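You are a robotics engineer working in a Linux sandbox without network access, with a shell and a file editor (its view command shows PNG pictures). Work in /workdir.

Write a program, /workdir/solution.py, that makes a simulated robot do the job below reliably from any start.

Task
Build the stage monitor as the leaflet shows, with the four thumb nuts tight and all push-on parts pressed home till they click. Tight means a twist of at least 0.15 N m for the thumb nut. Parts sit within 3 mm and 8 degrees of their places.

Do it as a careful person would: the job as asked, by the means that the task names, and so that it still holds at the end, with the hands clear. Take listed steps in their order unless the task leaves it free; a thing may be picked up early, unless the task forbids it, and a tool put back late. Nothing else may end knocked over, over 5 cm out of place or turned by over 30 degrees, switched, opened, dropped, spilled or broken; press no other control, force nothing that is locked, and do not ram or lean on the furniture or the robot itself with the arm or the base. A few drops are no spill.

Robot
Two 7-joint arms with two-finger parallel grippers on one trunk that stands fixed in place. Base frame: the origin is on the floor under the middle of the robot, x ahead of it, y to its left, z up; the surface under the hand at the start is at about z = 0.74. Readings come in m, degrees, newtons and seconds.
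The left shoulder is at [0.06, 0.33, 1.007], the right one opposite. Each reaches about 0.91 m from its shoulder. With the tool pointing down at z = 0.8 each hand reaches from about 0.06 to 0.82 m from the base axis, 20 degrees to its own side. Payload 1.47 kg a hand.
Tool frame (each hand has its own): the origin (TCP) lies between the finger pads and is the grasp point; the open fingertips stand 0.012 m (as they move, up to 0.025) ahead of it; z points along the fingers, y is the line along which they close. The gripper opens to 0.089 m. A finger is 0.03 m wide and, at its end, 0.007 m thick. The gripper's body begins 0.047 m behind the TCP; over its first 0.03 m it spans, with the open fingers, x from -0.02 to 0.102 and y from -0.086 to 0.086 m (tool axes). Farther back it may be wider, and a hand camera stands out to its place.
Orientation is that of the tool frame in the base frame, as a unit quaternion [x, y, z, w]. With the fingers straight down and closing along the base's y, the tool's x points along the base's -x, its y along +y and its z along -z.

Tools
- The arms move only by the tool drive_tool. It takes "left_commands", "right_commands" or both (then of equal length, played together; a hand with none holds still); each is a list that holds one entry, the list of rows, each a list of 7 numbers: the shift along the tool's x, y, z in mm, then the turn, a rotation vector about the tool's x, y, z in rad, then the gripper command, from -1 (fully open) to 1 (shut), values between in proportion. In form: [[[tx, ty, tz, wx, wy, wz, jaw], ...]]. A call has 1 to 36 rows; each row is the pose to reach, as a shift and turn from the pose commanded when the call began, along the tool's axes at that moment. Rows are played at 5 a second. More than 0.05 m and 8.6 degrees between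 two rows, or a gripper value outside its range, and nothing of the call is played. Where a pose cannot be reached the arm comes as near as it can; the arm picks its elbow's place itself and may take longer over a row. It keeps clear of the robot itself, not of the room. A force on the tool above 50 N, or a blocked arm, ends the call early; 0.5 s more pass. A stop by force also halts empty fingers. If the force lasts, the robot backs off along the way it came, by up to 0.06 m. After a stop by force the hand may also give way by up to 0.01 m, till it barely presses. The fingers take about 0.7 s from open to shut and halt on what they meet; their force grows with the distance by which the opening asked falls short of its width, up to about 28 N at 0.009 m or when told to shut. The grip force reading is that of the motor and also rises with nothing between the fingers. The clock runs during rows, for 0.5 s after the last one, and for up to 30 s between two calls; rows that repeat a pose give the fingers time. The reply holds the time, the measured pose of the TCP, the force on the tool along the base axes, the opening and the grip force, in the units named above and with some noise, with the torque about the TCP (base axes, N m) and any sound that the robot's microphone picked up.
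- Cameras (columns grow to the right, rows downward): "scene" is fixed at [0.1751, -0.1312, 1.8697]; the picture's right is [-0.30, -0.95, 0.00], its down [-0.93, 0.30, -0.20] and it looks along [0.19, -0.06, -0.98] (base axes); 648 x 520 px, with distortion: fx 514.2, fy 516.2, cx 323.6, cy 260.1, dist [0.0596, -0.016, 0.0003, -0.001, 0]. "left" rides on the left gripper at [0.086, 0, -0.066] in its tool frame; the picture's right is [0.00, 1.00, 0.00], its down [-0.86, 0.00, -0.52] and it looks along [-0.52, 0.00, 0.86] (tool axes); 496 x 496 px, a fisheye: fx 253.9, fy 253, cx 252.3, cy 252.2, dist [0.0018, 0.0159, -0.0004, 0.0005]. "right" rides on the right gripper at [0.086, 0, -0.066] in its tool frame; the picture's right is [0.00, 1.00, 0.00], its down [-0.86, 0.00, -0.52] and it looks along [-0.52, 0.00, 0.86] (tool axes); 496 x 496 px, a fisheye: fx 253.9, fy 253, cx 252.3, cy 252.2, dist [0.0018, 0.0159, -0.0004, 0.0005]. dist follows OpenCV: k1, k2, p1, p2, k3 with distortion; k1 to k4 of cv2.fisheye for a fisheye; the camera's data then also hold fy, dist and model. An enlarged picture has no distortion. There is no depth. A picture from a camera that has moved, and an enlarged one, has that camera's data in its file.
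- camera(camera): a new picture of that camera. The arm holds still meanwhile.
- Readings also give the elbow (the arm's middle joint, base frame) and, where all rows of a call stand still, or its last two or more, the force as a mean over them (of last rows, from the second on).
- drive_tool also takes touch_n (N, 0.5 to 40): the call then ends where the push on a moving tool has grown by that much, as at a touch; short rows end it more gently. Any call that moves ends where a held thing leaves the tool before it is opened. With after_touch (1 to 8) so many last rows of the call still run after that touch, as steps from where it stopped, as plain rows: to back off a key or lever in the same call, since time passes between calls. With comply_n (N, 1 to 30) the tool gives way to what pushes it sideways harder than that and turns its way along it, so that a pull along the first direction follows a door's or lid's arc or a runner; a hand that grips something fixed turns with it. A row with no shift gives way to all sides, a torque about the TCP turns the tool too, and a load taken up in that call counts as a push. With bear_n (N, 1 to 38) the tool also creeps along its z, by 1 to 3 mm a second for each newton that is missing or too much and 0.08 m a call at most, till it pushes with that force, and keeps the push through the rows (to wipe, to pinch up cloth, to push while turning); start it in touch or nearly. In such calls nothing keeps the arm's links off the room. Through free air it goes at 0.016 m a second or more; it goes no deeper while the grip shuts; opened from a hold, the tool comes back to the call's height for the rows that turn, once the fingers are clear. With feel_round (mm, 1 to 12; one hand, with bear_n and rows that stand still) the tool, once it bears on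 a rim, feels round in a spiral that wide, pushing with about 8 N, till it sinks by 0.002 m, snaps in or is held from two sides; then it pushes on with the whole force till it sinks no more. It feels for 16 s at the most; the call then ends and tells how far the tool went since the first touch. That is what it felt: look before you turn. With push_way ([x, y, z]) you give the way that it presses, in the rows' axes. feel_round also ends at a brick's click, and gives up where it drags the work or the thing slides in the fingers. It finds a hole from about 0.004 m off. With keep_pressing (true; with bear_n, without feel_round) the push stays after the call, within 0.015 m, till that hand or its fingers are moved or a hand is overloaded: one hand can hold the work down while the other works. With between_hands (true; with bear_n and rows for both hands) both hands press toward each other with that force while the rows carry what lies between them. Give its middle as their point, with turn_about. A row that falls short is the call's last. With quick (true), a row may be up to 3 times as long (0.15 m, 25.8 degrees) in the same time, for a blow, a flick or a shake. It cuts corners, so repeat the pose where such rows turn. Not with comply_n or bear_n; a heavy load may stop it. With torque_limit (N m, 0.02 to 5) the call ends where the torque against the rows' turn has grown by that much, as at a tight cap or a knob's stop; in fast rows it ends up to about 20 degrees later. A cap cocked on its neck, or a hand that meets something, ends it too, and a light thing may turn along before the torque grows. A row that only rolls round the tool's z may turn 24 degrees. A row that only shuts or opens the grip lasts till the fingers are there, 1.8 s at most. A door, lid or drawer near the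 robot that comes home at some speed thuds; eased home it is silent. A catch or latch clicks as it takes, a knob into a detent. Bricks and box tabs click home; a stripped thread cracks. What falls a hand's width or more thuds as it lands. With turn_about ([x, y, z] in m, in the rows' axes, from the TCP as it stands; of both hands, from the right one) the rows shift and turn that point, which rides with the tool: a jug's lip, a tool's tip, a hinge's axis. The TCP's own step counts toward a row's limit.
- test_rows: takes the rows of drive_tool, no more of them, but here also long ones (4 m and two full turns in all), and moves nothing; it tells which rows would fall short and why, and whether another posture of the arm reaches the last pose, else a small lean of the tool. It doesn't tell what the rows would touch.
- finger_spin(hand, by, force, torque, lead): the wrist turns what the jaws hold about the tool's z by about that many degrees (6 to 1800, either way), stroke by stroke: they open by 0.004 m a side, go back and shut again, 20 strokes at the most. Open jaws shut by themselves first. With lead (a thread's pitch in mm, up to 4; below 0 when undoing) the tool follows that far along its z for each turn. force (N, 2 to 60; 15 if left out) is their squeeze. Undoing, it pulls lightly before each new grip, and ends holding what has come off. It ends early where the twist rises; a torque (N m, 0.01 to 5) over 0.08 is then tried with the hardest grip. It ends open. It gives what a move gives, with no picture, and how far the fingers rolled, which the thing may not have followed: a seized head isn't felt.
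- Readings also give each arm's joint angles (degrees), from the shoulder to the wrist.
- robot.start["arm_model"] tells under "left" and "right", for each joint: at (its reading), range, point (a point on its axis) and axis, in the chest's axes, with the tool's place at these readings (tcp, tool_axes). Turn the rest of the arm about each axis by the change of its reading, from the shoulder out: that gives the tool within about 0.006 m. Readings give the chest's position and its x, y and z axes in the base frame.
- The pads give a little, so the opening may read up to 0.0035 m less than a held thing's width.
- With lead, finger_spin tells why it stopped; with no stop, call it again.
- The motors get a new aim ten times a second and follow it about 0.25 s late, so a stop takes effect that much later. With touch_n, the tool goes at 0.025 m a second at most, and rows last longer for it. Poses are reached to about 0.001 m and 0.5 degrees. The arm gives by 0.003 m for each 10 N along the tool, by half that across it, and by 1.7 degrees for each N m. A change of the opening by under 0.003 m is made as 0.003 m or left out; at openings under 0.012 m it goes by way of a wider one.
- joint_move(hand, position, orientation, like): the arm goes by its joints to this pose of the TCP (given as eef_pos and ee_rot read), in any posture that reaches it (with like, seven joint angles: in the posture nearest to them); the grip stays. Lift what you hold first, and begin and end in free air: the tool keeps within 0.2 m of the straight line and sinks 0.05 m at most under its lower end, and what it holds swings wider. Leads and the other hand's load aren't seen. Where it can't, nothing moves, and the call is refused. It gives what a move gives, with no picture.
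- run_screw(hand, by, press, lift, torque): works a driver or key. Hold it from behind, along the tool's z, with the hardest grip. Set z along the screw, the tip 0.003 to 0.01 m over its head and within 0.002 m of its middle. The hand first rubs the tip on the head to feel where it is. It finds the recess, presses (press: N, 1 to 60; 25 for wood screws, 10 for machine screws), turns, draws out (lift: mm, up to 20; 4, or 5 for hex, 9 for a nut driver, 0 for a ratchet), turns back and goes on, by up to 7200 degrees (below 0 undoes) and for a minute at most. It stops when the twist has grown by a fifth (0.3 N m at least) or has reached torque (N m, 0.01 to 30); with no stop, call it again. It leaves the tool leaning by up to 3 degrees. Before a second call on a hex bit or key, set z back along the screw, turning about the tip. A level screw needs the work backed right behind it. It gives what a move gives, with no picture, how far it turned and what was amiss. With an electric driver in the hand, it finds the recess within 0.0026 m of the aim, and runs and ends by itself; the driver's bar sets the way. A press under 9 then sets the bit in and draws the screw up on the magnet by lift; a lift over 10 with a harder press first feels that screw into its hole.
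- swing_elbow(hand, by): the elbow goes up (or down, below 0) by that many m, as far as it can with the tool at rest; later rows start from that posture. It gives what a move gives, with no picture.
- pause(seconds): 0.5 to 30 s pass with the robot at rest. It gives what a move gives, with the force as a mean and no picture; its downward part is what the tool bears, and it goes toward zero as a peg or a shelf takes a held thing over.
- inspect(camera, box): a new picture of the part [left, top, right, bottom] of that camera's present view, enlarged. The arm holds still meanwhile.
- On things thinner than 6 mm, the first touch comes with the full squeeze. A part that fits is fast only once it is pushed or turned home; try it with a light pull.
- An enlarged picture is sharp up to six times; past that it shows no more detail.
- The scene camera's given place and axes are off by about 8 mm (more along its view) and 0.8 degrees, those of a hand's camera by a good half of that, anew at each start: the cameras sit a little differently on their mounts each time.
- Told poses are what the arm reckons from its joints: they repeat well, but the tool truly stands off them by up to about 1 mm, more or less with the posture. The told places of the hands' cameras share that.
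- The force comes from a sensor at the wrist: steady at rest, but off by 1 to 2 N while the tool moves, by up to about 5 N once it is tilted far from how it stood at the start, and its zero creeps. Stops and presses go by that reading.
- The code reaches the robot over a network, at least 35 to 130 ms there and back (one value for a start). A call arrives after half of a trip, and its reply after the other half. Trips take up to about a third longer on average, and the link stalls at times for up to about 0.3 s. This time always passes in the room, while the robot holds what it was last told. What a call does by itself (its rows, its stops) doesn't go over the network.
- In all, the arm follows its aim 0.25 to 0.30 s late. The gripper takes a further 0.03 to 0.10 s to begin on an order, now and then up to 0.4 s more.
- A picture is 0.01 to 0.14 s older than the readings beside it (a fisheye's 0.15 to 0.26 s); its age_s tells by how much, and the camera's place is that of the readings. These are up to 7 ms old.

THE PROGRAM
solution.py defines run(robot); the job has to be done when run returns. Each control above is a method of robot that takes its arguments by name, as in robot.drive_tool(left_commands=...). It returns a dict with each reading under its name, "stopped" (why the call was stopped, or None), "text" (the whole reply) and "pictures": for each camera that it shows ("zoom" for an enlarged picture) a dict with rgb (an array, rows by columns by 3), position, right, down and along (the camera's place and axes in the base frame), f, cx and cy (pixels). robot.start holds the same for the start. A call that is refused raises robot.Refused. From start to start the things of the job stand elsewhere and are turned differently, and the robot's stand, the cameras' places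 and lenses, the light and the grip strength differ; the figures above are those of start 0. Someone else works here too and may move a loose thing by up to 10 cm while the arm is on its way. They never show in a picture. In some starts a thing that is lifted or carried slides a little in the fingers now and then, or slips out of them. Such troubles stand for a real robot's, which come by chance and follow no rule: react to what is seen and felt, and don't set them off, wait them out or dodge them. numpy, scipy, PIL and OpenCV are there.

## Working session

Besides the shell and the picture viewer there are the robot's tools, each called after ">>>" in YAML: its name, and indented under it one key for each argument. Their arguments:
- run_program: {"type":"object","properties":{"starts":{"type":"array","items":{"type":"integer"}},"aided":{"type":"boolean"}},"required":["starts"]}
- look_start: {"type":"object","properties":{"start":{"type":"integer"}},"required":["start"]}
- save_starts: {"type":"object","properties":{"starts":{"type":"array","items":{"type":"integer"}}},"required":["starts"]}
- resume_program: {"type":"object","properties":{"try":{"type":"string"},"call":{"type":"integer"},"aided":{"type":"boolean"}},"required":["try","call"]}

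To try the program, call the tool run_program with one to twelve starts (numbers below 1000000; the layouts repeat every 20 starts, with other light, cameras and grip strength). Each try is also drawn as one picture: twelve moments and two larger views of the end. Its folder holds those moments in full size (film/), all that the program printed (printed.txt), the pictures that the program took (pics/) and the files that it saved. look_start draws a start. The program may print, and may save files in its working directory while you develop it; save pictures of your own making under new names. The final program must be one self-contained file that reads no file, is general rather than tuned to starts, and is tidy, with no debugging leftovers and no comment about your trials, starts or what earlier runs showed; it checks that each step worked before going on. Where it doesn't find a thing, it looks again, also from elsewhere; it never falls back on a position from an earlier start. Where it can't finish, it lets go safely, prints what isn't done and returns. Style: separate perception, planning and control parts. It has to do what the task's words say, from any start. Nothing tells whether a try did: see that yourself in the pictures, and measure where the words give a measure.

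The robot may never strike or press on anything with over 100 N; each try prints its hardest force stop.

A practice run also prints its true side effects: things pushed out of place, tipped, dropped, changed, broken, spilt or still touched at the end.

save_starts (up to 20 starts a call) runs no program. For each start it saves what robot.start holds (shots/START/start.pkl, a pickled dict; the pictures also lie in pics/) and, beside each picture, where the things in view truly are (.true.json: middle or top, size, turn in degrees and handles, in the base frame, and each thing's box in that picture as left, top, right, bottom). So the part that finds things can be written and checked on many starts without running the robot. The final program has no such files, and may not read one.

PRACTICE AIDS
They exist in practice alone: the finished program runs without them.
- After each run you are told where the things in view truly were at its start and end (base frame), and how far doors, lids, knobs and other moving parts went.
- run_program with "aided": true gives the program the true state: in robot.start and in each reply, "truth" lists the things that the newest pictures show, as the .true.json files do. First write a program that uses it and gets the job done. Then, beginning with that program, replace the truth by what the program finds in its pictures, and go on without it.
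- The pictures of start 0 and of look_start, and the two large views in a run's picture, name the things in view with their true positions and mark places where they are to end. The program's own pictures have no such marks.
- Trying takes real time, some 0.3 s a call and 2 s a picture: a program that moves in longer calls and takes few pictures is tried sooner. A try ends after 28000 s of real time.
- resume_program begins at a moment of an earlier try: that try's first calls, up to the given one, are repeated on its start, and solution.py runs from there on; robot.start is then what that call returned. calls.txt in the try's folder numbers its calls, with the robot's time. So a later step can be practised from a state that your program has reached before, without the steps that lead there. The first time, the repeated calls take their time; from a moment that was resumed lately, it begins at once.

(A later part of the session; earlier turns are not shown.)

```bash
cd /workdir && wc -l src/* dev/*.py && cat src/a_geometry.py src/b_things.py
```

```text
   111 src/a_geometry.py
   330 src/b_things.py
   201 src/c1_view.py
   147 src/c2_find.py
   191 src/c3_bench.py
    87 src/d1_kin.py
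   381 src/d2_plan.py
   189 src/e_hand.py
   150 src/f_scout.py
   324 src/g_job.py
    48 dev/ba.py
   100 dev/base.py
    19 dev/data.py
    19 dev/draw.py
     6 dev/ed.py
    51 dev/exp_collect.py
    31 dev/exp_shape.py
    24 dev/fake.py
    14 dev/mont.py
    74 dev/probe.py
    36 dev/rv.py
  2102 dev/sol.py
    22 dev/t_bar.py
    14 dev/t_board.py
    16 dev/t_cal.py
    46 dev/t_dims.py
    46 dev/t_dims2.py
    17 dev/t_hm.py
    19 dev/t_match.py
     7 dev/t_mos.py
    49 dev/t_plan.py
    10 dev/t_relay.py
    23 dev/t_seat.py
    12 dev/t_show.py
    23 dev/t_survey.py
    12 dev/t_tmp.py
    19 dev/t_tray.py
    32 dev/t_ver.py
    84 dev/vis.py
    42 dev/wrap.py
  5128 total
"""Builds the stage monitor of the leaflet with a two-armed robot.

Sections: geometry, the things of the job, perception, planning, control, the job.
Lengths are in metres and angles in degrees unless a name or a factor says otherwise.
"""
import itertools
from dataclasses import dataclass, replace
from functools import cache, cached_property

import cv2
import numpy as np
from scipy import ndimage
from scipy.spatial import ConvexHull
from scipy.spatial.transform import Rotation

# ======================================================================================
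# Geometry
# ======================================================================================

MM = 1e-3
UP = np.array([0.0, 0.0, 1.0])


def unit(vectors):
    vectors = np.asarray(vectors, float)
    return vectors / np.maximum(np.linalg.norm(vectors, axis=-1, keepdims=True), 1e-12)


def turn(rotvec):
    """Rotation matrix of a rotation vector in radians."""
    return cv2.Rodrigues(np.asarray(rotvec, float))[0]


def turn_z(angle):
    return turn(UP * np.radians(angle))


def turn_onto(a, b):
    """The shortest rotation that takes the direction a to the direction b."""
    axis = np.cross(a, b)
    if np.linalg.norm(axis) < 1e-9:
        axis = np.cross(a, np.roll(a, 1) + [0.3, -0.2, 0.1])
    return turn(unit(axis) * np.radians(angle_between(a, b)))


def angle_between(a, b):
    return np.degrees(np.arccos(np.clip(unit(a) @ unit(b), -1, 1)))


def bearing(vector):
    return np.degrees(np.arctan2(vector[1], vector[0]))


def wrap(angle):
    return (angle + 180) % 360 - 180


def facing(heading, tilt=0.0, roll=0.0):
    """Tool axes with the fingers down and the camera's side toward the heading.

    A positive tilt raises the camera's side; roll leans the tool along its closing line.
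    """
    down = turn_z(heading) @ np.diag([1.0, -1.0, -1.0])
    return down @ Rotation.from_euler("yx", [tilt, roll], degrees=True).as_matrix()


class Pose:
    """A place and axes; calling it maps points from its own frame to the outer one."""

    def __init__(self, p=(0, 0, 0), R=np.eye(3)):
        self.p, self.R = np.array(p, float), np.array(R, float)

    def __call__(self, points):
        return np.asarray(points) @ self.R.T + self.p

    def __matmul__(self, other):
        return Pose(self(other.p), self.R @ other.R)

    def local(self, points):
        return (np.asarray(points) - self.p) @ self.R

    def inverse(self):
        return Pose(-self.p @ self.R, self.R.T)

    def shifted(self, shift):
        return Pose(self.p + shift, self.R)

    def at_height(self, z):
        return Pose([self.p[0], self.p[1], z], self.R)

    def nudged(self, twist):
        """Shifted by twist[:3] and turned by twist[3:], both along its own axes."""
        return self @ Pose(twist[:3], turn(twist[3:6]))

    @property
    def axis(self):
        return self.R[:, 2]

    @property
    def heading(self):
        return bearing(self.R[:, 0])


def line(start, goal, step, swing=8.0):
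    """Evenly spaced poses that lead from start to goal."""
    twist = Rotation.from_matrix(start.R.T @ goal.R).as_rotvec()
    count = max(np.linalg.norm(goal.p - start.p) / step, np.degrees(np.linalg.norm(twist)) / swing)
    shares = np.linspace(0, 1, int(count) + 2)[1:]
    return [Pose(start.p + (goal.p - start.p) * s, start.R @ turn(twist * s)) for s in shares]


# ======================================================================================
# The things of the job
# ======================================================================================

TABLE = 0.74
CABINET_TOP = TABLE + 0.1
TRAY_FLOOR = TABLE + 0.005
WOOD = np.array([195.0, 155.0, 105.0])  # pictures are balanced so that the baffle has this colour


@dataclass(frozen=True)
class Tone:
    """Turns colours into a number that is high on one material; 0.1 is a faint step."""
    measure: object
    least: float = -9.0  # the material never reads lower than this
    signed: bool = True  # if not, there are three numbers, and any change in them counts

    def __neg__(self):
        return Tone(lambda rgb: -self.measure(rgb))


def hue(weights, least):
    """A tone that does not depend on brightness."""
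    return Tone(lambda rgb: rgb @ np.float32(weights) / (rgb.sum(-1) + 30), least)


ANY = Tone(lambda rgb: np.log(rgb + 20) / 2, signed=False)
DARK = Tone(lambda rgb: -np.log(rgb.max(-1) + 15) / 2, -2.42)
PALE = Tone(lambda rgb: np.log(rgb.min(-1) + 15) / 2, 2.2)
GLEAM = Tone(lambda rgb: np.maximum(PALE.measure(rgb), 2.33) * 1.5, 3.5)
WOODY = Tone(lambda rgb: rgb @ np.float32([1, 0, -0.5]) / 120, 0.2)
BLUE = hue((0, -1.5, 1.5), 0.1)
RED = hue((1.3, -1.6, 0.3), 0.15)
YELLOW = hue((0.5, 1, -1.5), 0.2)
TEAL = hue((-1.6, 0.8, 0.8), 0.08)


# Shapes are convex pieces, each given by its corners; their arguments are in millimetres.
def ring(radius, z, x=0, y=0, count=48):
    a = np.linspace(0, 2 * np.pi, count, endpoint=False)
    return np.c_[x + radius * np.cos(a), y + radius * np.sin(a), np.full(count, z)] * MM


def drum(*profile, x=0, y=0):
    """A body of revolution through (radius, height) pairs."""
    return np.vstack([ring(radius, z, x, y) for radius, z in profile])


def block(xs, ys, zs):
    return np.array(list(itertools.product(xs, ys, zs))) * MM


def rod(start, end, radius):
    circle = ring(radius, 0, count=16) @ turn_onto(UP, np.subtract(end, start)).T
    return np.vstack([circle + np.array(point) * MM for point in (start, end)])


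def lugged_plate(*heights):
    """The outline that gasket and woofer share."""
    return np.vstack([ring(radius, z, x, y) for z in heights
                      for x, y, radius in [(0, 0, 58), *((x, y, 9) for x, y in LUGS)]])


def bent_bar(radius, foot):
    bend = [(60 + 12 * np.cos(a), 0, 29 + 12 * np.sin(a)) for a in np.linspace(0, np.pi / 2, 3)]
    path = [(72, 0, foot), *bend]
    path += [(-x, y, z) for x, y, z in path[::-1]]
    return [rod(start, end, radius) for start, end in zip(path, path[1:])]


@dataclass
class Patch:
    """Convex pieces whose joint outline shows in a tone."""
    tone: Tone
    pieces: list
    behind: list = ()  # pieces that may hide some of that outline
    slack: float = 1.0  # above 1 for a gleam, whose edges shift with the light
    side: int = 0  # 1 if it shows only from above its top, -1 if only from below that

    def shows_to(self, eye):
        return self.side * (eye[2] - self.pieces[0][:, 2].max()) >= 0


@dataclass(eq=False)
class Kind:
    """A kind of thing, in its own frame: the origin under its middle, z up as it is fitted."""
    name: str
    patches: list
    solid: list
    lying: list = ()  # other patches, if it looks different on its side
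    count: int = 1
    grain: float = 1.3 * MM  # the pixel size at which it is searched for
    symmetry: float = 0  # the turn about z that leaves it alike; 0 for a round thing
    rests: list = ((0, 0),)  # how it is laid out: (tilt about x, mm that a rack lifts it)
    tumbles: list = ((45, 0), (90, 0), (135, 0), (180, 0))  # how it may lie after a fall
    least_support: float = 0.55  # of its outline, for it to be believed
    hold: tuple = ()  # the point, in mm, on which the pads close
    headings: tuple = (0,)  # of the tool as it holds, beyond those that symmetry gives
    width: float = 0  # of what the pads close on
    depth: float = 4.5 * MM  # how far the fingertips reach past the hold
    seats: list = ()  # in mm: a part's places on the cabinet, or a tray's places for the bars
    entry: float = 0  # how far above its seat it begins to engage
    leeway: float = 0  # how far above its seat it may be let go
    proud: float = MM  # how far above its seat it rests till it is fastened
    press_gap: float = None  # the opening at which the fingertips bear on its top
    side: str = "right"  # of the cabinet, where it is looked for first

    def looks(self, pose):
        return self.lying if self.lying and pose.axis[2] < 0.7 else self.patches

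    @cached_property
    def corners(self):
        return np.vstack(self.solid)

    @cached_property
    def middle(self):
        return (self.corners.min(0) + self.corners.max(0)) / 2

    @cached_property
    def core(self):
        """The middle of its longest piece."""
        return max(self.solid, key=lambda piece: np.ptp(piece, axis=0).max()).mean(0)

    @cached_property
    def size(self):
        return np.linalg.norm(self.corners - self.middle, axis=1).max()

    @property
    def play(self):
        """The most that it stands above its seat once it has gone in."""
        return max(self.leeway, self.proud) + 2.5 * MM

    @cached_property
    def seated(self):
        """The kind as it shows in its seat, without what the baffle hides."""
        floor = (-1, -1, -self.seats[0][2] * MM)
        return replace(self, patches=[
            replace(patch, pieces=[np.maximum(piece, floor) for piece in patch.pieces])
            for patch in self.patches])


@dataclass(eq=False)
class Thing:
    kind: Kind
    pose: Pose
    support: float = 1.0  # the share of its outline that the pictures bear out

    @property
    def middle(self):
        return self.pose(self.kind.middle)

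    @property
    def tilt(self):
        return angle_between(self.pose.axis, UP)

    @property
    def pieces(self):
        return [self.pose(piece) for piece in self.kind.solid]

    @property
    def top(self):
        """The middle of its highest part."""
        corners = self.pose(self.kind.corners)
        return corners[corners[:, 2] > corners[:, 2].max() - 0.5 * MM].mean(0)

    def covers(self, points):
        """Which points lie within its extent as seen from above."""
        local, corners = self.pose.local(points)[..., :2], self.kind.corners[:, :2]
        return ((local > corners.min(0)) & (local < corners.max(0))).all(-1)


LUGS = [(-45, -45), (45, 45), (-45, 45), (45, -45)]
STUDS = [(x, y + 62) for x, y in LUGS]
CORNER_PINS = [(-79, -134), (79, -134), (79, 134), (-79, 134)]
HOLES = [(0, 62, 49), (0, -60, 20.5), (-62, -82, 16.2), (62, -82, 16.2), (-66, -14, 5.2),
         (-72, 39, 4.2), (-72, 85, 4.2), (72, 39, 4.2), (72, 85, 4.2)]

CABINET = Kind(
    "cabinet", grain=4 * MM, symmetry=360,
    patches=[Patch(WOODY, [block((-95, 95), (-150, 150), (0,))]),
             *(Patch(-WOODY, [ring(r, 0, x, y)]) for x, y, r in HOLES)],
    solid=[block((-95, 95), (-150, 150), (-100, 0)), drum((3, 0), (3, 12.5), y=-124),
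           *(drum((2.5, 0), (2.5, 17), x=x, y=y) for x, y in STUDS),
           *(drum((4, 0), (4, 8.5), x=x, y=y) for x, y in CORNER_PINS)])

# The leaflet is a tent card; its origin is the middle of the foot that faces the robot.
LEAFLET = Kind("leaflet", [], [block((x - 3, 270), (-215, 215), (0, 2 * x + 40))
                               for x in range(0, 130, 20)])
# Round the cabinet's first place: the strip of table that is worked on, and the far left corner,
# which the hands keep out of.
WORK_AREA = Kind("work area", [], [block((-240, 360), (-650, 490), (0,))])
KEEP_OUT = np.array([(140, 455, 600), (370, 250, 600), (900, 250, 600), (140, 900, 600)]) * MM


def tray(name, tone, racks, seats=()):
    rims = [*(block((-160, 160), (y * 119, y * 125), (0, 12)) for y in (-1, 1)),
            *(block((x * 154, x * 160), (-125, 125), (0, 12)) for x in (-1, 1))]
    return Kind(name, [Patch(tone, [block((-160, 160), (-125, 125), (0, 11))]),
                       *(Patch(-tone, [rack]) for rack in racks)],
                [block((-160, 160), (-125, 125), (0, 5)), *rims, *racks],
                grain=4 * MM, symmetry=360, seats=seats)


TRAYS = {
    "right": tray("teal tray", TEAL, [block((15, 45), (-100, -70), (5, 24))]),
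    "left": tray("yellow tray", YELLOW,
                 [*(block((x - 11, x + 11), (-107, -37), (5, 19)) for x in (-27, 117)),
                  *(block((x - 4, x + 4), (-22, 114), (5, 13)) for x in (-104, -49))],
                 seats=[(45, -50.3, 8), (45, -92.3, 8)])}

TUBE_SOLID = [drum((15, 0), (16, 3), (16, 49)), drum((21, 48.5), (21, 58.5))]
TUBE = Kind(
    "port tube", [Patch(DARK, TUBE_SOLID)], TUBE_SOLID, count=2, grain=2.5 * MM,
    rests=[(0, 0), (84, 0), (180, 0)], tumbles=[(60, 0), (110, 0)],
    hold=(0, 0, 53.5), width=42 * MM, seats=[(-62, -82, -48.5), (62, -82, -48.5)],
    entry=48.5 * MM, leeway=23 * MM, press_gap=30 * MM)

GASKET = Kind(
    "gasket",
    [Patch(RED, [lugged_plate(0, 5)]), Patch(-RED, [ring(48, 5)]),
     *(Patch(ANY, [ring(3.3, 5, x, y)]) for x, y in LUGS)],
    [lugged_plate(0, 5)], grain=2.5 * MM, symmetry=90, rests=[(0, 0), (0, 8)],
    tumbles=[(20, 0), (40, 0)], least_support=0.45,
    hold=(0, 51.5, 2.5), headings=(0, 180), width=11 * MM, depth=3.5 * MM,
    seats=[(0, 62, 0)], entry=17 * MM, leeway=3 * MM, side="left")

WOOFER_PLUG = drum((11, 45), (11, 64), (8, 71), (2, 74))
WOOFER = Kind(
    "woofer",
    [Patch(DARK, [lugged_plate(47, 50)]), Patch(YELLOW, [ring(38.2, 49.7)], [WOOFER_PLUG]),
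     *(Patch(ANY, [ring(3.3, 50, x, y)], [WOOFER_PLUG]) for x, y in LUGS)],
    [lugged_plate(46, 50), drum((30, 0), (46, 46)), WOOFER_PLUG], grain=2.5 * MM, symmetry=90,
    tumbles=[(20, 0), (40, 0), (60, 0)], least_support=0.45,
    hold=(0, 0, 58), headings=range(0, 90, 15), width=22 * MM, depth=6 * MM,
    seats=[(0, 62, -41)], entry=41 * MM, leeway=2 * MM, side="left")

NUT_SOLID = [drum((10, 0), (10, 10.8), (9.5, 11.7))]
NUT = Kind(
    "thumb nut",
    [*(Patch(ANY, [ring(radius, z)], side=side)
       for z, side in ((11.7, 1), (0, -1)) for radius in (9.6, 2.7)), Patch(ANY, NUT_SOLID)],
    NUT_SOLID, count=4, grain=1.1 * MM, tumbles=[(45, 0), (90, 0)],
    hold=(0, 0, 7.5), width=21 * MM, depth=4 * MM, seats=[(x, y, 8.5) for x, y in STUDS],
    entry=8.5 * MM, leeway=4.5 * MM, proud=4.4 * MM, press_gap=0)

TWEETER_BODY = drum((18.5, 0), (18.5, 17.5))
TWEETER_FLANGE = drum((25, 17.5), (25, 28), (23.7, 29.7))
TWEETER = Kind(
    "tweeter",
    [Patch(ANY, [ring(23.7, 29.7)], side=1),
     Patch(DARK, [drum((12, 29.7), (10.4, 32.2), (6, 35), (0.5, 36))], side=1),
     Patch(DARK, [TWEETER_BODY], [TWEETER_FLANGE * (1.04, 1.04, 1)], side=1),
     Patch(DARK, [TWEETER_BODY], side=-1), Patch(ANY, [TWEETER_FLANGE], [TWEETER_BODY], side=-1)],
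    [TWEETER_BODY, TWEETER_FLANGE], grain=1.8 * MM,
    tumbles=[(35, 0), (70, 0), (100, 0), (135, 0), (170, 0)],
    hold=(0, 0, 24), width=50 * MM, depth=5 * MM, seats=[(0, -60, -19)], entry=19 * MM,
    leeway=8 * MM)

HORN_SOLID = [drum((28.8, 0), (29, 24.2))]
HORN = Kind(
    "horn", [Patch(BLUE, HORN_SOLID)], HORN_SOLID, grain=2 * MM, hold=(0, 0, 16),
    width=58 * MM, depth=7 * MM, seats=[(0, -60, 0)], entry=16 * MM, leeway=6 * MM,
    proud=2 * MM, press_gap=47 * MM)

BAR_SOLID = [*bent_bar(5, 13), *(drum((2, 0), (4, 4), (4, 11), x=x) for x in (-72, 72)),
             *(drum((7, 11), (7, 13), x=x) for x in (-72, 72))]
BAR = Kind(
    "guard bar",
    [Patch(ANY, BAR_SOLID[3:4], BAR_SOLID[2:5:2]),
     Patch(ANY, [*BAR_SOLID[:3], BAR_SOLID[10]], BAR_SOLID[3:4]),
     Patch(ANY, [*BAR_SOLID[4:7], BAR_SOLID[9]], BAR_SOLID[3:4])],
    BAR_SOLID, count=2, grain=2 * MM, symmetry=180,
    lying=[Patch(GLEAM, bent_bar(2.7, 3), slack=2), Patch(ANY, BAR_SOLID[7:], BAR_SOLID[:7], 1.3)],
    rests=[(94, 0), (110, 0)], tumbles=[(70, 0), (130, 0)], least_support=0.4,
    hold=(30, 0, 41), headings=(0, 180), width=10 * MM, depth=7 * MM,
    seats=[(0, 39, -11), (0, 85, -11)], entry=11 * MM, leeway=6 * MM, proud=1.5 * MM,
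    press_gap=0, side="left")

FUSE_CAP, FUSE_STEM = drum((8.5, 18.2), (8.5, 32)), drum((3, 0), (5, 3), (5, 18.2))
FUSE = Kind(
    "fuse", [Patch(RED, [FUSE_CAP]), Patch(ANY, [FUSE_STEM], [drum((9.5, 17.2), (9.5, 32))])],
    [FUSE_CAP, FUSE_STEM], rests=[(0, 1), (88, 0)], tumbles=[(60, 0), (110, 0), (180, 0)],
    least_support=0.62, hold=(0, 0, 25), width=17 * MM, seats=[(-66, -14, -18)],
    entry=18 * MM, leeway=9 * MM, proud=6.5 * MM, press_gap=0)

KNOB_SOLID = [drum((11.5, 0), (11.5, 16.3))]
KNOB = Kind(
    "level knob",
    [Patch(PALE, [ring(11.4, 16.3)], side=1), Patch(ANY, KNOB_SOLID),
     *(Patch(ANY, [ring(radius, 0)], side=-1) for radius in (11.4, 3.3))], KNOB_SOLID,
    hold=(0, 0, 10), width=23 * MM, depth=5 * MM, seats=[(0, -124, 2)],
    entry=10.5 * MM, leeway=4 * MM, proud=1.5 * MM, press_gap=0)

BUMPER_SOLID = [drum((11.1, 0), (11, 8.5), (10.7, 13.3), (4, 16))]
BUMPER = Kind(
    "bumper", [Patch(DARK, BUMPER_SOLID)], BUMPER_SOLID, count=4, least_support=0.62,
    hold=(0, 0, 8), width=22 * MM, seats=[(x, y, 0) for x, y in CORNER_PINS],
    entry=8.5 * MM, leeway=2.5 * MM, press_gap=0)

LEAFLET_ORDER = [TUBE, GASKET, WOOFER, NUT, TWEETER, HORN, BAR, FUSE, KNOB, BUMPER]
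SEARCH_ORDER = [WOOFER, GASKET, BAR, HORN, TUBE, TWEETER, FUSE, NUT, KNOB, BUMPER]

FULL_GAP = 0.0889
LENS = np.array([0.086, 0, -0.066])  # in the tool's frame, as are the pieces below
HAND_BODY = [
    np.vstack([block((-22, 27), (-54, 54), (-45,)), block((-40, 40), (-50, 50), (-150,))]),
    drum((42, -150), (42, -185)), drum((42, -185), (60, -215), (60, -290)),
    block((-61, -30), (-22, 22), (-79, -122)),
    np.vstack([block((68, 108), (-19, 19), (-80,)), block((92,), (-19, 19), (-62, -102)),
               block((35,), (-8, 8), (-112, -130))])]


def fingertip(gap):
    """How far the fingertips stand ahead of the TCP; they swing on 55 mm links."""
    return np.sqrt(0.055 ** 2 - (gap / 2 - 0.009) ** 2) - 0.03


def finger_pieces(gap):
    """Convex pieces that cover both fingers."""
    y, z = gap / 2 / MM, fingertip(gap) / MM
    pad = block((-15, 15), (y, y + 7), (z, z - 42))
    backing = block((-9, 9), (y, y + 14), (z - 8, z - 42))
    inner_link = np.vstack([block((-16, 16), (y + 2, y + 16), (z - 40,)),
                            block((-16, 16), (10, 28), (-60,))])
    outer_link = np.vstack([block((-8, 8), (y + 6, y + 18), (z - 42,)),
                            block((-8, 8), (40, 54 + 0.75 * y), (z - 66, z - 82))])
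    return [piece * (1, side, 1) for piece in (pad, backing, inner_link, outer_link)
            for side in (1, -1)]
```

```bash
cd /workdir && cat src/e_hand.py src/f_scout.py
```

```text
# ======================================================================================
# Control
# ======================================================================================

class Hand:
    """Moves one arm and its gripper, and keeps their latest readings."""

    def __init__(self, robot, side):
        self.robot, self.side = robot, side
        self.arm, self.camera = Arm(robot.start, side), Camera(robot, side)
        self.jaw, self.clicks, self.parked = -1.0, 0, False
        self.read(robot.start)
        self.aim = self.pose  # the pose that was last commanded

    def read(self, reply):
        self.pose = Pose(reply[f"{self.side}_eef_pos"],
                         Rotation.from_quat(reply[f"{self.side}_ee_rot"]).as_matrix())
        self.joints = np.array(reply[f"{self.side}_joint angles"])
        self.gap = reply[f"{self.side}_finger_gap"]
        self.clicks += sum(text.count("snap") for text in reply["text"].splitlines()
                           if text.startswith("heard"))

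    def order(self, control, aim, **arguments):
        """Calls a control that leads to aim, if that is known; tells why it stopped early, if so."""
        try:
            reply = getattr(self.robot, control)(**arguments)
        except self.robot.Refused as refusal:
            raise Mishap(f"the {self.side} arm refused a move: {refusal}") from refusal
        self.read(reply)
        stopped = reply["stopped"] or ("out of reach" if "out of reach" in reply["text"] else "")
        self.aim = self.pose if stopped or aim is None else aim
        return stopped

    def drive(self, poses, **options):
        """Goes through the poses; tells why it stopped early, if so."""
        empty = self.jaw < 1 or self.gap < 3 * MM
        while poses:
            batch = poses[:36]
            steps = [self.aim.inverse() @ pose for pose in batch]
            rows = [[*(step.p / MM).tolist(), *Rotation.from_matrix(step.R).as_rotvec().tolist(),
                     self.jaw] for step in steps]
            stopped = self.order("drive_tool", None if "bear_n" in options else batch[-1],
                                 **{f"{self.side}_commands": [rows]}, **options)
            if empty and "left the tool" in stopped:
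                # What open fingers have pressed on counts as held till they leave it.
                nearest = np.argmin([np.linalg.norm(pose.p - self.pose.p) for pose in batch])
                poses, empty = poses[nearest:], False
            elif stopped:
                return stopped
            else:
                poses = poses[36:]
        return ""

    def expect(self, stopped, *reasons):
        """Tells whether a move stopped early for one of the reasons; any other is a mishap."""
        if stopped and not any(reason in stopped for reason in reasons):
            raise Mishap(f"the {self.side} hand's move ended early: {stopped}")
        return bool(stopped)

    def follow(self, poses):
        """Goes through the poses in free air and comes to rest."""
        self.expect(self.drive([*poses, poses[-1]]))
        if np.linalg.norm(self.pose.p - poses[-1].p) > 6 * MM:
            self.aim = self.pose
            raise Mishap(f"the {self.side} hand fell short of its aim")

    def glide(self, goal, step=0.03):
        self.follow(line(self.aim, goal, step))

    def swing(self, goal, joints):
        self.expect(self.order("joint_move", goal, hand=self.side, like=joints.tolist(),
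                               position=goal.p.tolist(),
                               orientation=Rotation.from_matrix(goal.R).as_quat().tolist()))

    def feel(self, goal, force, step=3 * MM):
        """Moves toward the goal till it is there or pushes with the force; tells if it touched."""
        stopped = self.drive([*line(self.aim, goal, step), goal], touch_n=force)
        return self.expect(stopped, "changed by as much", "passed its limit")

    def feel_round(self, force, radius):
        """Bears down and circles till the load drops into its hole."""
        self.drive([self.aim] * 3, bear_n=force, feel_round=radius / MM,
                   push_way=(-UP @ self.aim.R).tolist())

    def push_down(self, force):
        """Pushes slowly up to the force or, with None, up to the arm's own limit of 50 N."""
        poses = [self.aim.shifted(-UP * depth) for depth in np.linspace(0, 0.045, 36)]
        stopped = self.drive(poses, **({"touch_n": force} if force else {}))
        self.expect(stopped, "changed by as much", "passed its limit", "blocked")

    def set_gap(self, gap):
        self.jaw = float(np.clip(1 - 2 * gap / FULL_GAP, -1, 1))
        self.drive([self.aim] * 2)

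    def holds(self, grip):
        return self.jaw == 1 and abs(self.gap - grip.width + MM) < 3.5 * MM

    def screw(self, torque, pitch):
        """Turns what is between the fingers clockwise for a while; tells if the torque was reached."""
        stopped = self.order("finger_spin", None, hand=self.side, by=1800, force=15, torque=torque,
                             lead=pitch)
        self.jaw = float(np.clip(1 - 2 * self.gap / FULL_GAP, -1, 1))
        return self.expect(stopped, "torque asked")

    def look(self):
        self.order("pause", self.aim, seconds=0.5)
        return self.camera.glance(self.pose, self.gap)

    @property
    def shape(self):
        return hand_shape(round(self.gap, 3))

    @property
    def is_low(self):
        return self.pose(self.shape)[:, 2].min() < SWING_HEIGHT - 0.01


class Crew:
    """Both hands; moves them about the bench, one at a time."""

    def __init__(self, robot, bench):
        self.bench = bench
        self.hands = {side: Hand(robot, side) for side in TRAYS}
        self.planner = Planner({side: hand.arm for side, hand in self.hands.items()}, bench)
        self.working = self.hands["right"]

    @property
    def clicks(self):
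        return sum(hand.clicks for hand in self.hands.values())

    def call(self, side):
        """The hand of that side, with the other one out of its way."""
        for hand in self.hands.values():
            if hand.side != side and not hand.parked:
                self.swing(hand, *self.planner.parking(hand.side))
                hand.parked = True
        self.working = self.hands[side]
        self.working.parked = False
        return self.working

    def carry(self, hand, goal, joints, load=()):
        """Goes to the goal over whatever is in the way; load holds points of what the hand holds."""
        shape = np.vstack([hand.shape, np.reshape(load, (-1, 3))])
        hand.follow(self.planner.route(hand.side, hand.aim, hand.joints, goal, joints, shape))

    def lower(self, hand, goal, joints, load=()):
        """Like carry, but feels its way down at the end; tells whether it touched something."""
        self.carry(hand, goal.shifted(UP * 0.03), joints, load)
        return hand.feel(goal, 8, 5 * MM)

    def rise(self, hand):
        if hand.is_low:
            self.carry(hand, *self.planner.gate(hand.side, hand.aim, round(hand.gap, 3)))

    def back_off(self, hand):
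        """Draws a hand gently out of what it has met: upward, or else back along its fingers."""
        for way in (UP, -hand.pose.axis):
            if not hand.is_low or not hand.feel(hand.pose.shifted(way * 0.04), 15, 5 * MM):
                return

    def swing(self, hand, goal, joints):
        self.rise(hand)
        hand.swing(goal, joints)

    def approach(self, stance, gap):
        """Brings the empty hand well above the stance, with that opening."""
        hand = self.call(stance.side)
        self.rise(hand)
        hand.set_gap(gap)
        hand.swing(*self.planner.gate(stance.side, stance.tool, gap))
        return hand

    def look_at(self, target, heading, height, side=None):
        """A camera after a look down on the target, or None if no arm can get there."""
        for side in [side] if side else self.planner.sides(target):
            if vantage := self.planner.vantage(side, target, heading, height):
                hand = self.call(side)
                self.swing(hand, *vantage)
                hand.look()
                return hand.camera
        return None

    def look_round(self, target, count):
        """Yields a camera after each of so many close looks at the target from different sides."""
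        cameras = (self.look_at(target, heading, max(target[2] + 0.15, 0.955))
                   for heading in (180, 60, -60, 120, -120, 0))
        return itertools.islice(filter(None, cameras), count)


# ======================================================================================
# The job
# ======================================================================================

class Scout:
    """Sends the hands' cameras round the table to find what is on it."""

    # In the base frame: x, y, the tool's heading and the hand.
    OVERVIEWS = [(0.5, -0.25, 180, "right"), (0.45, -0.2, -90, "right"), (0.5, 0.1, 180, "left"),
                 (0.45, -0.5, 180, "right")]
    # Over the cabinet: the way along it, the tool's heading and its height.
    CALIBRATION_VIEWS = [(0, 180, 1.05), (-0.07, -90, 0.98), (0.05, 0, 1.05), (0.07, 90, 0.98),
                         (-0.05, -135, 1.0)]
    # From a tray's middle: ahead, away from the cabinet, the tool's heading and its height.
    TRAY_VIEWS = [(0, 0.03, 180, 1.05), (0, 0, 0, 1.0), (-0.1, 0.15, 180, 1.0), (0.1, 0.15, 180, 1.0),
                  (0.14, -0.1, 180, 1.0), (-0.14, -0.1, 90, 1.0), (0, 0, -90, 0.96)]
    # From the cabinet's middle: ahead, to the left and the tool's heading.
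    CABINET_VIEWS = [(0, 0, 180), (0, 0, 0), (-0.15, -0.07, 180), (-0.15, 0.07, 180),
                     (0.15, -0.05, -90), (0.15, 0.05, 90)]

    def __init__(self, crew):
        self.crew, self.bench = crew, crew.bench
        self.calibrated = set()

    def get_bearings(self):
        """Finds the cabinet, calibrates both cameras on it, and finds the trays and the parts."""
        for side in TRAYS:
            if side not in self.calibrated:
                if not self.calibrated:
                    self.find_cabinet()
                self.calibrate(side)
                self.survey_tray(side, self.TRAY_VIEWS[0], thorough=False)
        self.find(SEARCH_ORDER)

    def find_cabinet(self):
        bench, known = self.bench, self.bench.cabinet
        for x, y, heading, side in self.OVERVIEWS:
            centre = np.array([x, y, CABINET_TOP])
            camera = self.crew.look_at(centre, heading, 1.1, side)
            guesses = match(CABINET, camera.wide, centre, 0.22, 0.2 if bench.built else 0.35) if camera else []
            for guess in guesses[:3]:
                bench.cabinet = guess.pose
                if not self.calibrated:
                    bench.area = Thing(WORK_AREA, guess.pose)
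                    return
                if (abs(wrap(guess.pose.heading - known.heading)) < 60
                        and bench.sight_cabinet(camera.wide, guess.pose.p)):
                    return
                bench.cabinet = known
        raise Mishap("the cabinet is not to be seen")

    def calibrate(self, side):
        """Learns how the camera sits on its mount, and where the cabinet is, from several sides."""
        bench, hand, wides, views = self.bench, self.crew.call(side), [], []
        hand.set_gap(0)
        hand.camera.mount = np.zeros(6)
        for along, heading, height in self.CALIBRATION_VIEWS:
            if camera := self.crew.look_at(bench.cabinet((0, along, 0)), heading, height, side):
                if not wides:
                    camera.gains = camera.wide.gains = colour_gains(camera.wide, bench.cabinet)
                wides.append(camera.wide)
                views += [camera.zoom(bench.cabinet((0, y, 0)), 0.11) for y in (-0.075, 0.075)]
        mount, cabinet, support = calibrate(views, bench.cabinet, 2 * MM if self.calibrated else 10 * MM)
        if np.median(support) < 0.4:
            self.calibrated.clear()
            raise Mishap(f"the {side} camera does not show the cabinet clearly")
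        hand.camera.mount, bench.cabinet = mount, cabinet
        bench.leaflet = bench.leaflet or find_leaflet(wides, cabinet)
        self.calibrated.add(side)

    def find(self, kinds, near=None):
        """Looks round till no part of these kinds is missing, in the likeliest places first."""
        def missing(side=None):
            return any(self.bench.missing(kind) for kind in kinds if side in (None, kind.side))

        for heading in (180, 0):
            if near is not None and missing():
                level = self.bench.level(near)
                self.survey(np.r_[near[:2], level], heading, level + 0.25)
        views = self.TRAY_VIEWS if near is not None else [*self.TRAY_VIEWS[1:], self.TRAY_VIEWS[0]]
        skipped = []
        for side, view in itertools.product(TRAYS, views):
            if missing(side):
                self.survey_tray(side, view)
            else:
                skipped.append((side, view))
        for x, y, heading in self.CABINET_VIEWS:
            if missing():
                target = self.bench.cabinet((x, y, 0))
                self.survey(np.r_[target[:2], self.bench.level(target)], heading, 1.05)
        for side, view in skipped:
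            if missing():
                self.survey_tray(side, view)
        self.bench.phantoms.clear()

    def survey_tray(self, side, view, thorough=True):
        bench, outward = self.bench, 1 if side == "left" else -1
        ahead, away, heading, height = view
        tray = bench.trays.get(TRAYS[side])
        middle = tray.pose.p if tray else bench.area.pose((0, 0.3 * outward, 0))
        target = np.array([middle[0] + ahead, middle[1] + away * outward, TRAY_FLOOR])
        if camera := self.crew.look_at(target, heading, height, side):
            if tray is None or view is self.TRAY_VIEWS[0]:
                bench.find_tray(camera, TRAYS[side], middle)
            self.search(camera, target, thorough)

    def survey(self, target, heading, height):
        if camera := self.crew.look_at(target, heading, height):
            self.search(camera, target, thorough=True)

    def search(self, camera, target, thorough):
        """Searches the camera's view round the target for what is missing.

        A thorough search also takes in the cabinet's top, fallen things and the other side's kinds.
        """
        bench, centres = self.bench, [np.r_[target[:2], TRAY_FLOOR]]
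        if thorough and np.linalg.norm((target - bench.cabinet.p)[:2]) < 0.25:
            centres.append(bench.cabinet.at_height(CABINET_TOP).p)
        bench.check(camera)
        for kind, centre in itertools.product(SEARCH_ORDER, centres):
            if thorough or kind.side == camera.side:
                bench.search(camera, kind, centre, thorough)
        doubts, bench.doubts, wide = bench.doubts, [], camera.wide
        for doubt in sorted(doubts, key=lambda doubt: -doubt.support):
            if bench.missing(doubt.kind) and not any(clash(doubt, thing, wide) for thing in bench.loose):
                self.study(doubt, wide)

    def study(self, doubt, wide):
        """Takes in a thing that one view suggests, if close looks from three sides bear it out."""
        views = [camera.close_up(doubt) for camera in self.crew.look_round(doubt.middle, 3)]
        thing = triangulate(doubt, views, self.bench.level(doubt.middle)) if views else doubt
        if thing.support > thing.kind.least_support:
            self.bench.admit(thing, wide)
        else:
            self.bench.phantoms.append(replace(doubt, support=0))

    def confirm(self, kind, place):
        """Whether a look from one side or another shows the part in its seat."""
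        for _ in range(2):
            sighted = False
            for camera in self.crew.look_round(self.bench.seat(place).p, 3):
                sighted |= self.bench.sight_cabinet(camera.wide, self.bench.seat(place).p)
                if self.bench.shows_seated(camera, kind, place):
                    return True
            if sighted:
                break
            self.find_cabinet()
        return False
```

```bash
cd /workdir && cat src/g_job.py
```

```text
@dataclass
class Load:
    """A part in a hand: its pose in the tool's frame, and the move that it is on."""
    hand: Hand
    held: Pose
    move: Move

    @property
    def kind(self):
        return self.move.thing.kind

    @property
    def thing(self):
        return Thing(self.kind, self.hand.pose @ self.held)

    @property
    def is_held(self):
        return self.hand.holds(self.move.grip)

    @property
    def shape(self):
        return self.held(skin(self.kind.solid, 0.008))


class Carrier:
    """Takes loose parts up and puts them down, in their seats or elsewhere."""

    def __init__(self, crew, scout):
        self.crew, self.scout, self.bench, self.planner = crew, scout, crew.bench, crew.planner
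        self.load, self.last_seen = None, None

    def fetch(self, kind, place):
        """Takes up a part of the kind in a grip that can bring it to its seat."""
        for _ in range(5):
            self.scout.find([kind], self.last_seen)
            things, seat = self.bench.of_kind(kind), self.bench.seat(place)
            if not things:
                raise Mishap("it is nowhere to be seen")
            if move := self.planner.to_seat(things, seat):
                return self.pick(move)
            for thing in things if kind is BAR else ():
                if moves := self.planner.relay(thing, seat):
                    self.pick(moves[0])
                    return self.hand_over(moves[1])
            self.rearrange(things, seat)
        raise Mishap("it still lies awkwardly")

    def rearrange(self, things, seat):
        """Lays one of the things so that it is easier to take."""
        for thing in things:
            if move := self.planner.detour(thing, seat):
                self.pick(move)
                return self.set_down(move.aim, move.put.joints)
        self.last_seen = things[0].middle
        self.bench.forget(things[0])
        raise Mishap("no hand can get a grip on it")

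    def sight(self, hand, thing, views):
        """The thing as a new look shows it, together with earlier views."""
        hand.look()
        views.append(hand.camera.close_up(thing))
        now = refine(thing, views, 4 * MM)
        if now.support < max(0.55 * thing.support, 0.3):
            raise Mishap("it is no longer where it was")
        return Thing(thing.kind, now.pose, thing.support)

    def pick(self, move):
        """Comes down on a loose thing, following it by sight, and grips it."""
        thing, grip, views = move.thing, move.grip, []
        hold = thing.pose(move.hold)

        def tool_for(now):
            twist = now.pose.R @ thing.pose.R.T
            spin = turn_z(np.degrees(np.arctan2(twist[1, 0] - twist[0, 1], twist[0, 0] + twist[1, 1])))
            return Pose(now.pose(move.hold), spin) @ move.pick.tool.shifted(-hold)

        self.last_seen = thing.middle
        hand = self.crew.approach(move.pick, grip.gap)
        try:
            now = self.sight(hand, thing, views)
            clear = thing.top[2] - hold[2] + grip.depth + 0.012
            if self.crew.lower(hand, tool_for(now).shifted(UP * clear), move.pick.joints):
                raise Mishap("the hand met something on the way down")
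            now = self.sight(hand, now, views)
        finally:
            self.bench.forget(thing)
        tool = tool_for(now)
        if hand.feel(tool.shifted(UP * move.pick.lift), 5):
            if hand.pose.p[2] > tool.p[2] + 3.5 * MM:
                raise Mishap("the fingers met something on the way down")
            hand.glide(hand.pose.shifted(UP * MM))
        self.grip(hand, now, move)

    def grip(self, hand, thing, move):
        """Shuts the fingers on the thing, which centres it between them."""
        hand.set_gap(0)
        if not hand.holds(move.grip):
            hand.set_gap(move.grip.gap)
            raise Mishap("the fingers did not close on it")
        held = hand.pose.inverse() @ thing.pose
        self.load = Load(hand, held.shifted((0, -held(move.hold)[1], 0)), move)

    def lower(self, pose, joints):
        """Takes the load to that pose; tells whether it touched something on the way down."""
        load = self.load
        touched = self.crew.lower(load.hand, pose @ load.held.inverse(), joints, load.shape)
        self.check_load()
        return touched

    def check_load(self):
        if not self.load.is_held:
            raise Mishap("it slipped out of the fingers")

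    def sight_load(self, spread):
        """Takes anew how the load sits in the fingers, from where the hand has just looked."""
        load, thing = self.load, self.load.thing
        view = load.hand.camera.close_up(thing)
        pivot = load.hand.pose @ Pose(load.move.grip.on_pad)
        now = adjust(thing, [view], pivot, spread, 3 * MM)
        if now.support < 0.5:
            slid = best(adjust(Thing(load.kind, thing.pose.shifted(-UP * slide * MM)), [view], pivot,
                               np.multiply(spread, 2), 5 * MM) for slide in (0, 3, 6))
            now = slid if slid.support > now.support + 0.1 else now
        if now.support < 0.3:
            raise Mishap("it has shifted in the fingers")
        load.held = load.hand.pose.inverse() @ now.pose

    def let_go(self):
        load, self.load = self.load, None
        self.last_seen = load.thing.middle
        load.hand.set_gap(load.move.grip.gap)

    def set_down(self, pose, joints):
        """Lays the load down at that pose, or on whatever it meets above it."""
        if not self.lower(pose.shifted(UP * 0.012), joints):
            self.load.hand.feel(self.load.hand.aim.shifted(-UP * 0.016), 4)
        self.let_go()

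    def put_back(self):
        """Empties the hand: a part that it still holds goes back to where it lay."""
        if self.load and not self.load.is_held:
            self.let_go()
        if load := self.load:
            pose, joints = load.move.thing.pose, load.move.pick.joints
            if pose.p[2] > SWING_HEIGHT:
                pose, joints = self.planner.spare_place(load.hand.side, load.thing, load.held)
            self.crew.call(load.hand.side)
            self.set_down(pose, joints)

    def hand_over(self, move):
        """Holds up the bar that is in one hand, and takes it with the other."""
        giver, hand = self.load, self.crew.hands[move.pick.side]
        self.crew.carry(giver.hand, giver.move.put.tool, giver.move.put.joints, giver.shape)
        self.check_load()
        giver.hand.look()
        self.sight_load((3, 1, 1, 10, 3, 1))
        giver.hand.glide(giver.move.aim @ giver.held.inverse())
        standoff, thing, views = move.pick.tool @ Pose((0, 0, -0.09)), giver.thing, []
        hand.parked = False
        hand.set_gap(move.grip.gap)
        hand.swing(standoff, move.pick.joints)
        try:
            for back in (0.03, 0):
                hand.look()
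                views.append(hand.camera.close_up(thing))
                thing = adjust(thing, views, move.pick.tool, (3, 3, 3, 4, 2, 2), 4 * MM)
                if hand.feel(thing.pose @ move.grip.tool @ Pose((0, 0, -back)), 5, 5 * MM):
                    raise Mishap("the taking hand met something")
            self.grip(hand, thing, move)
        except Mishap:
            hand.glide(standoff)
            raise
        giver.hand.set_gap(giver.move.grip.gap)
        giver.hand.glide(giver.hand.aim @ Pose((0, 0, -0.07)))
        self.crew.call(hand.side)

    def insert(self, place):
        """Lets the load down into its seat and lets go."""
        load, bench = self.load, self.bench
        hand, kind, put = load.hand, load.kind, load.move.put
        aim = bench.cabinet.inverse() @ load.move.aim
        for attempt in range(5):
            if self.lower((bench.cabinet @ aim).shifted(UP * (kind.entry + 0.006)), put.joints):
                hand.glide(hand.pose.shifted(UP * 0.01))
            if not bench.sight_cabinet(hand.look(), bench.seat(place).p, [load.thing]):
                raise Mishap("the cabinet is not where it was")
            self.sight_load((2, 1, 1, 1.5, 4, 3))
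            tool = bench.cabinet @ aim @ load.held.inverse()
            enough = tool.p[2] + min(max(put.lift, kind.proud) + (2.5 + attempt) * MM, kind.play)
            hand.glide(tool.shifted(UP * (kind.entry + 0.003)))
            hand.feel(tool.shifted(UP * (put.lift - 1.5 * MM)), 4, 2 * MM)
            if hand.pose.p[2] > enough and (attempt or kind is not GASKET):
                hand.feel_round(8, 3 * MM)
            self.check_load()
            if hand.pose.p[2] < enough:
                return self.let_go()
            hand.glide(hand.pose.at_height(tool.p[2] + kind.entry + 0.006))
        raise Mishap("it does not go into its seat")


class Builder:
    """Works through the leaflet: has each part put in its seat, fastens it and checks it."""

    TRIES = 9
    NUT_TORQUE, NUT_PITCH = 0.22, 0.8  # N m, and mm a turn
    PUSHES = (22, 38, None)  # N

    def __init__(self, robot):
        self.bench = Bench()
        self.crew = Crew(robot, self.bench)
        self.scout, self.planner = Scout(self.crew), self.crew.planner
        self.carrier = Carrier(self.crew, self.scout)
        self.to_do = [(kind, place) for kind in LEAFLET_ORDER for place in kind.seats]
        self.clicks_before = 0

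    def build(self):
        if not self.persist("looking round", self.scout.get_bearings):
            return
        for step in list(self.to_do):
            if self.persist(step[0].name, self.fit, *step):
                self.to_do.remove(step)
            elif step not in self.bench.built:
                return

    def persist(self, name, task, *step):
        """Tries a task, each time a little differently, till it works; tells whether it did."""
        for attempt in range(self.TRIES):
            self.planner.daring = 0.5 * attempt
            try:
                if attempt:
                    self.recover(step)
                task(*step)
                return True
            except Mishap as mishap:
                print(f"{name}: {mishap}")
        return False

    def recover(self, step):
        """Frees the hands after a mishap, and finds out whether the step's part is in its seat."""
        self.carrier.put_back()
        self.crew.back_off(self.crew.working)
        if step in self.bench.built and not self.scout.confirm(*step):
            self.bench.built.remove(step)
        elif self.bench.cabinet_lost:
            self.scout.find_cabinet()

    def fit(self, kind, place):
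        if (kind, place) not in self.bench.built:
            self.carrier.fetch(kind, place)
            self.clicks_before = self.crew.clicks
            self.carrier.insert(place)
            self.bench.built.append((kind, place))
        if kind.press_gap is not None:
            self.fasten(kind, place)
        self.crew.rise(self.crew.working)
        self.examine(kind, place)

    def examine(self, kind, place):
        hand = self.crew.working
        if not (self.bench.sight_cabinet(hand.look(), self.bench.seat(place).p)
                and self.bench.shows_seated(hand.camera, kind, place)):
            raise Mishap("it is not to be seen in its seat")

    def fasten(self, kind, place):
        """Screws or presses home the part that stands in its seat, and gauges it by touch.

        A nut gets a second turn from a new grip, at the height that the gauge gives.
        """
        stance, seat = self.planner.pressing(kind, place, self.crew.working.side), self.bench.seat(place)
        hand = self.crew.approach(stance, kind.press_gap)
        self.examine(kind, place)
        home = stance.tool.shifted(self.bench.seat(place).p - seat.p)
        self.crew.carry(hand, home.shifted(UP * (kind.play + 0.01)), stance.joints)
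        proud = self.gauge(hand, home)
        for _ in range(2 if kind is NUT else 1):
            if kind is NUT:
                self.tighten(hand, home.shifted(UP * proud))
            else:
                self.press(hand)
            hand.glide(hand.pose.at_height(home.p[2] + proud + 5 * MM))
            home = hand.aim.at_height(home.p[2])
            hand.set_gap(kind.press_gap)
            proud = self.gauge(hand, home)
        if kind is not NUT and self.crew.clicks == self.clicks_before:
            raise Mishap("it did not click")
        if proud > 3 * MM:
            raise Mishap(f"it stands {proud / MM:.0f} mm too high")

    def gauge(self, hand, home):
        """How far above the pose home the fingertips touch what is under them."""
        if not hand.feel(hand.aim.at_height(home.p[2] - 5 * MM), 4, 2 * MM):
            raise Mishap("the fingertips do not find it")
        return hand.pose.p[2] - home.p[2]

    def press(self, hand):
        """Pushes harder and harder till the part has clicked."""
        for force in self.PUSHES:
            hand.push_down(force)
            if self.crew.clicks > self.clicks_before:
                return

    def tighten(self, hand, top):
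        """Runs a nut down and tightens it; at top the shut fingertips touch it."""
        hand.glide(top.shifted(UP * 5 * MM))
        hand.set_gap(NUT.width + 0.01)
        tool = top.shifted(-UP * 6 * MM)
        if hand.feel(tool, 5) and hand.pose.p[2] > tool.p[2] + 3 * MM:
            raise Mishap("the fingers do not get round it")
        if not any(hand.screw(self.NUT_TORQUE, self.NUT_PITCH) for _ in range(4)):
            raise Mishap("it turns without getting tight")

    def stand_clear(self):
        self.carrier.put_back()
        for hand in self.crew.hands.values():
            self.crew.rise(hand)


def run(robot):
    builder = Builder(robot)
    builder.build()
    builder.persist("letting go", builder.stand_clear)
    for kind, place in builder.to_do:
        state = "in its seat but not shown to be fast" if (kind, place) in builder.bench.built else "not fitted"
        print(f"Not done: the {kind.name} at {place[:2]} mm on the cabinet is {state}.")
```

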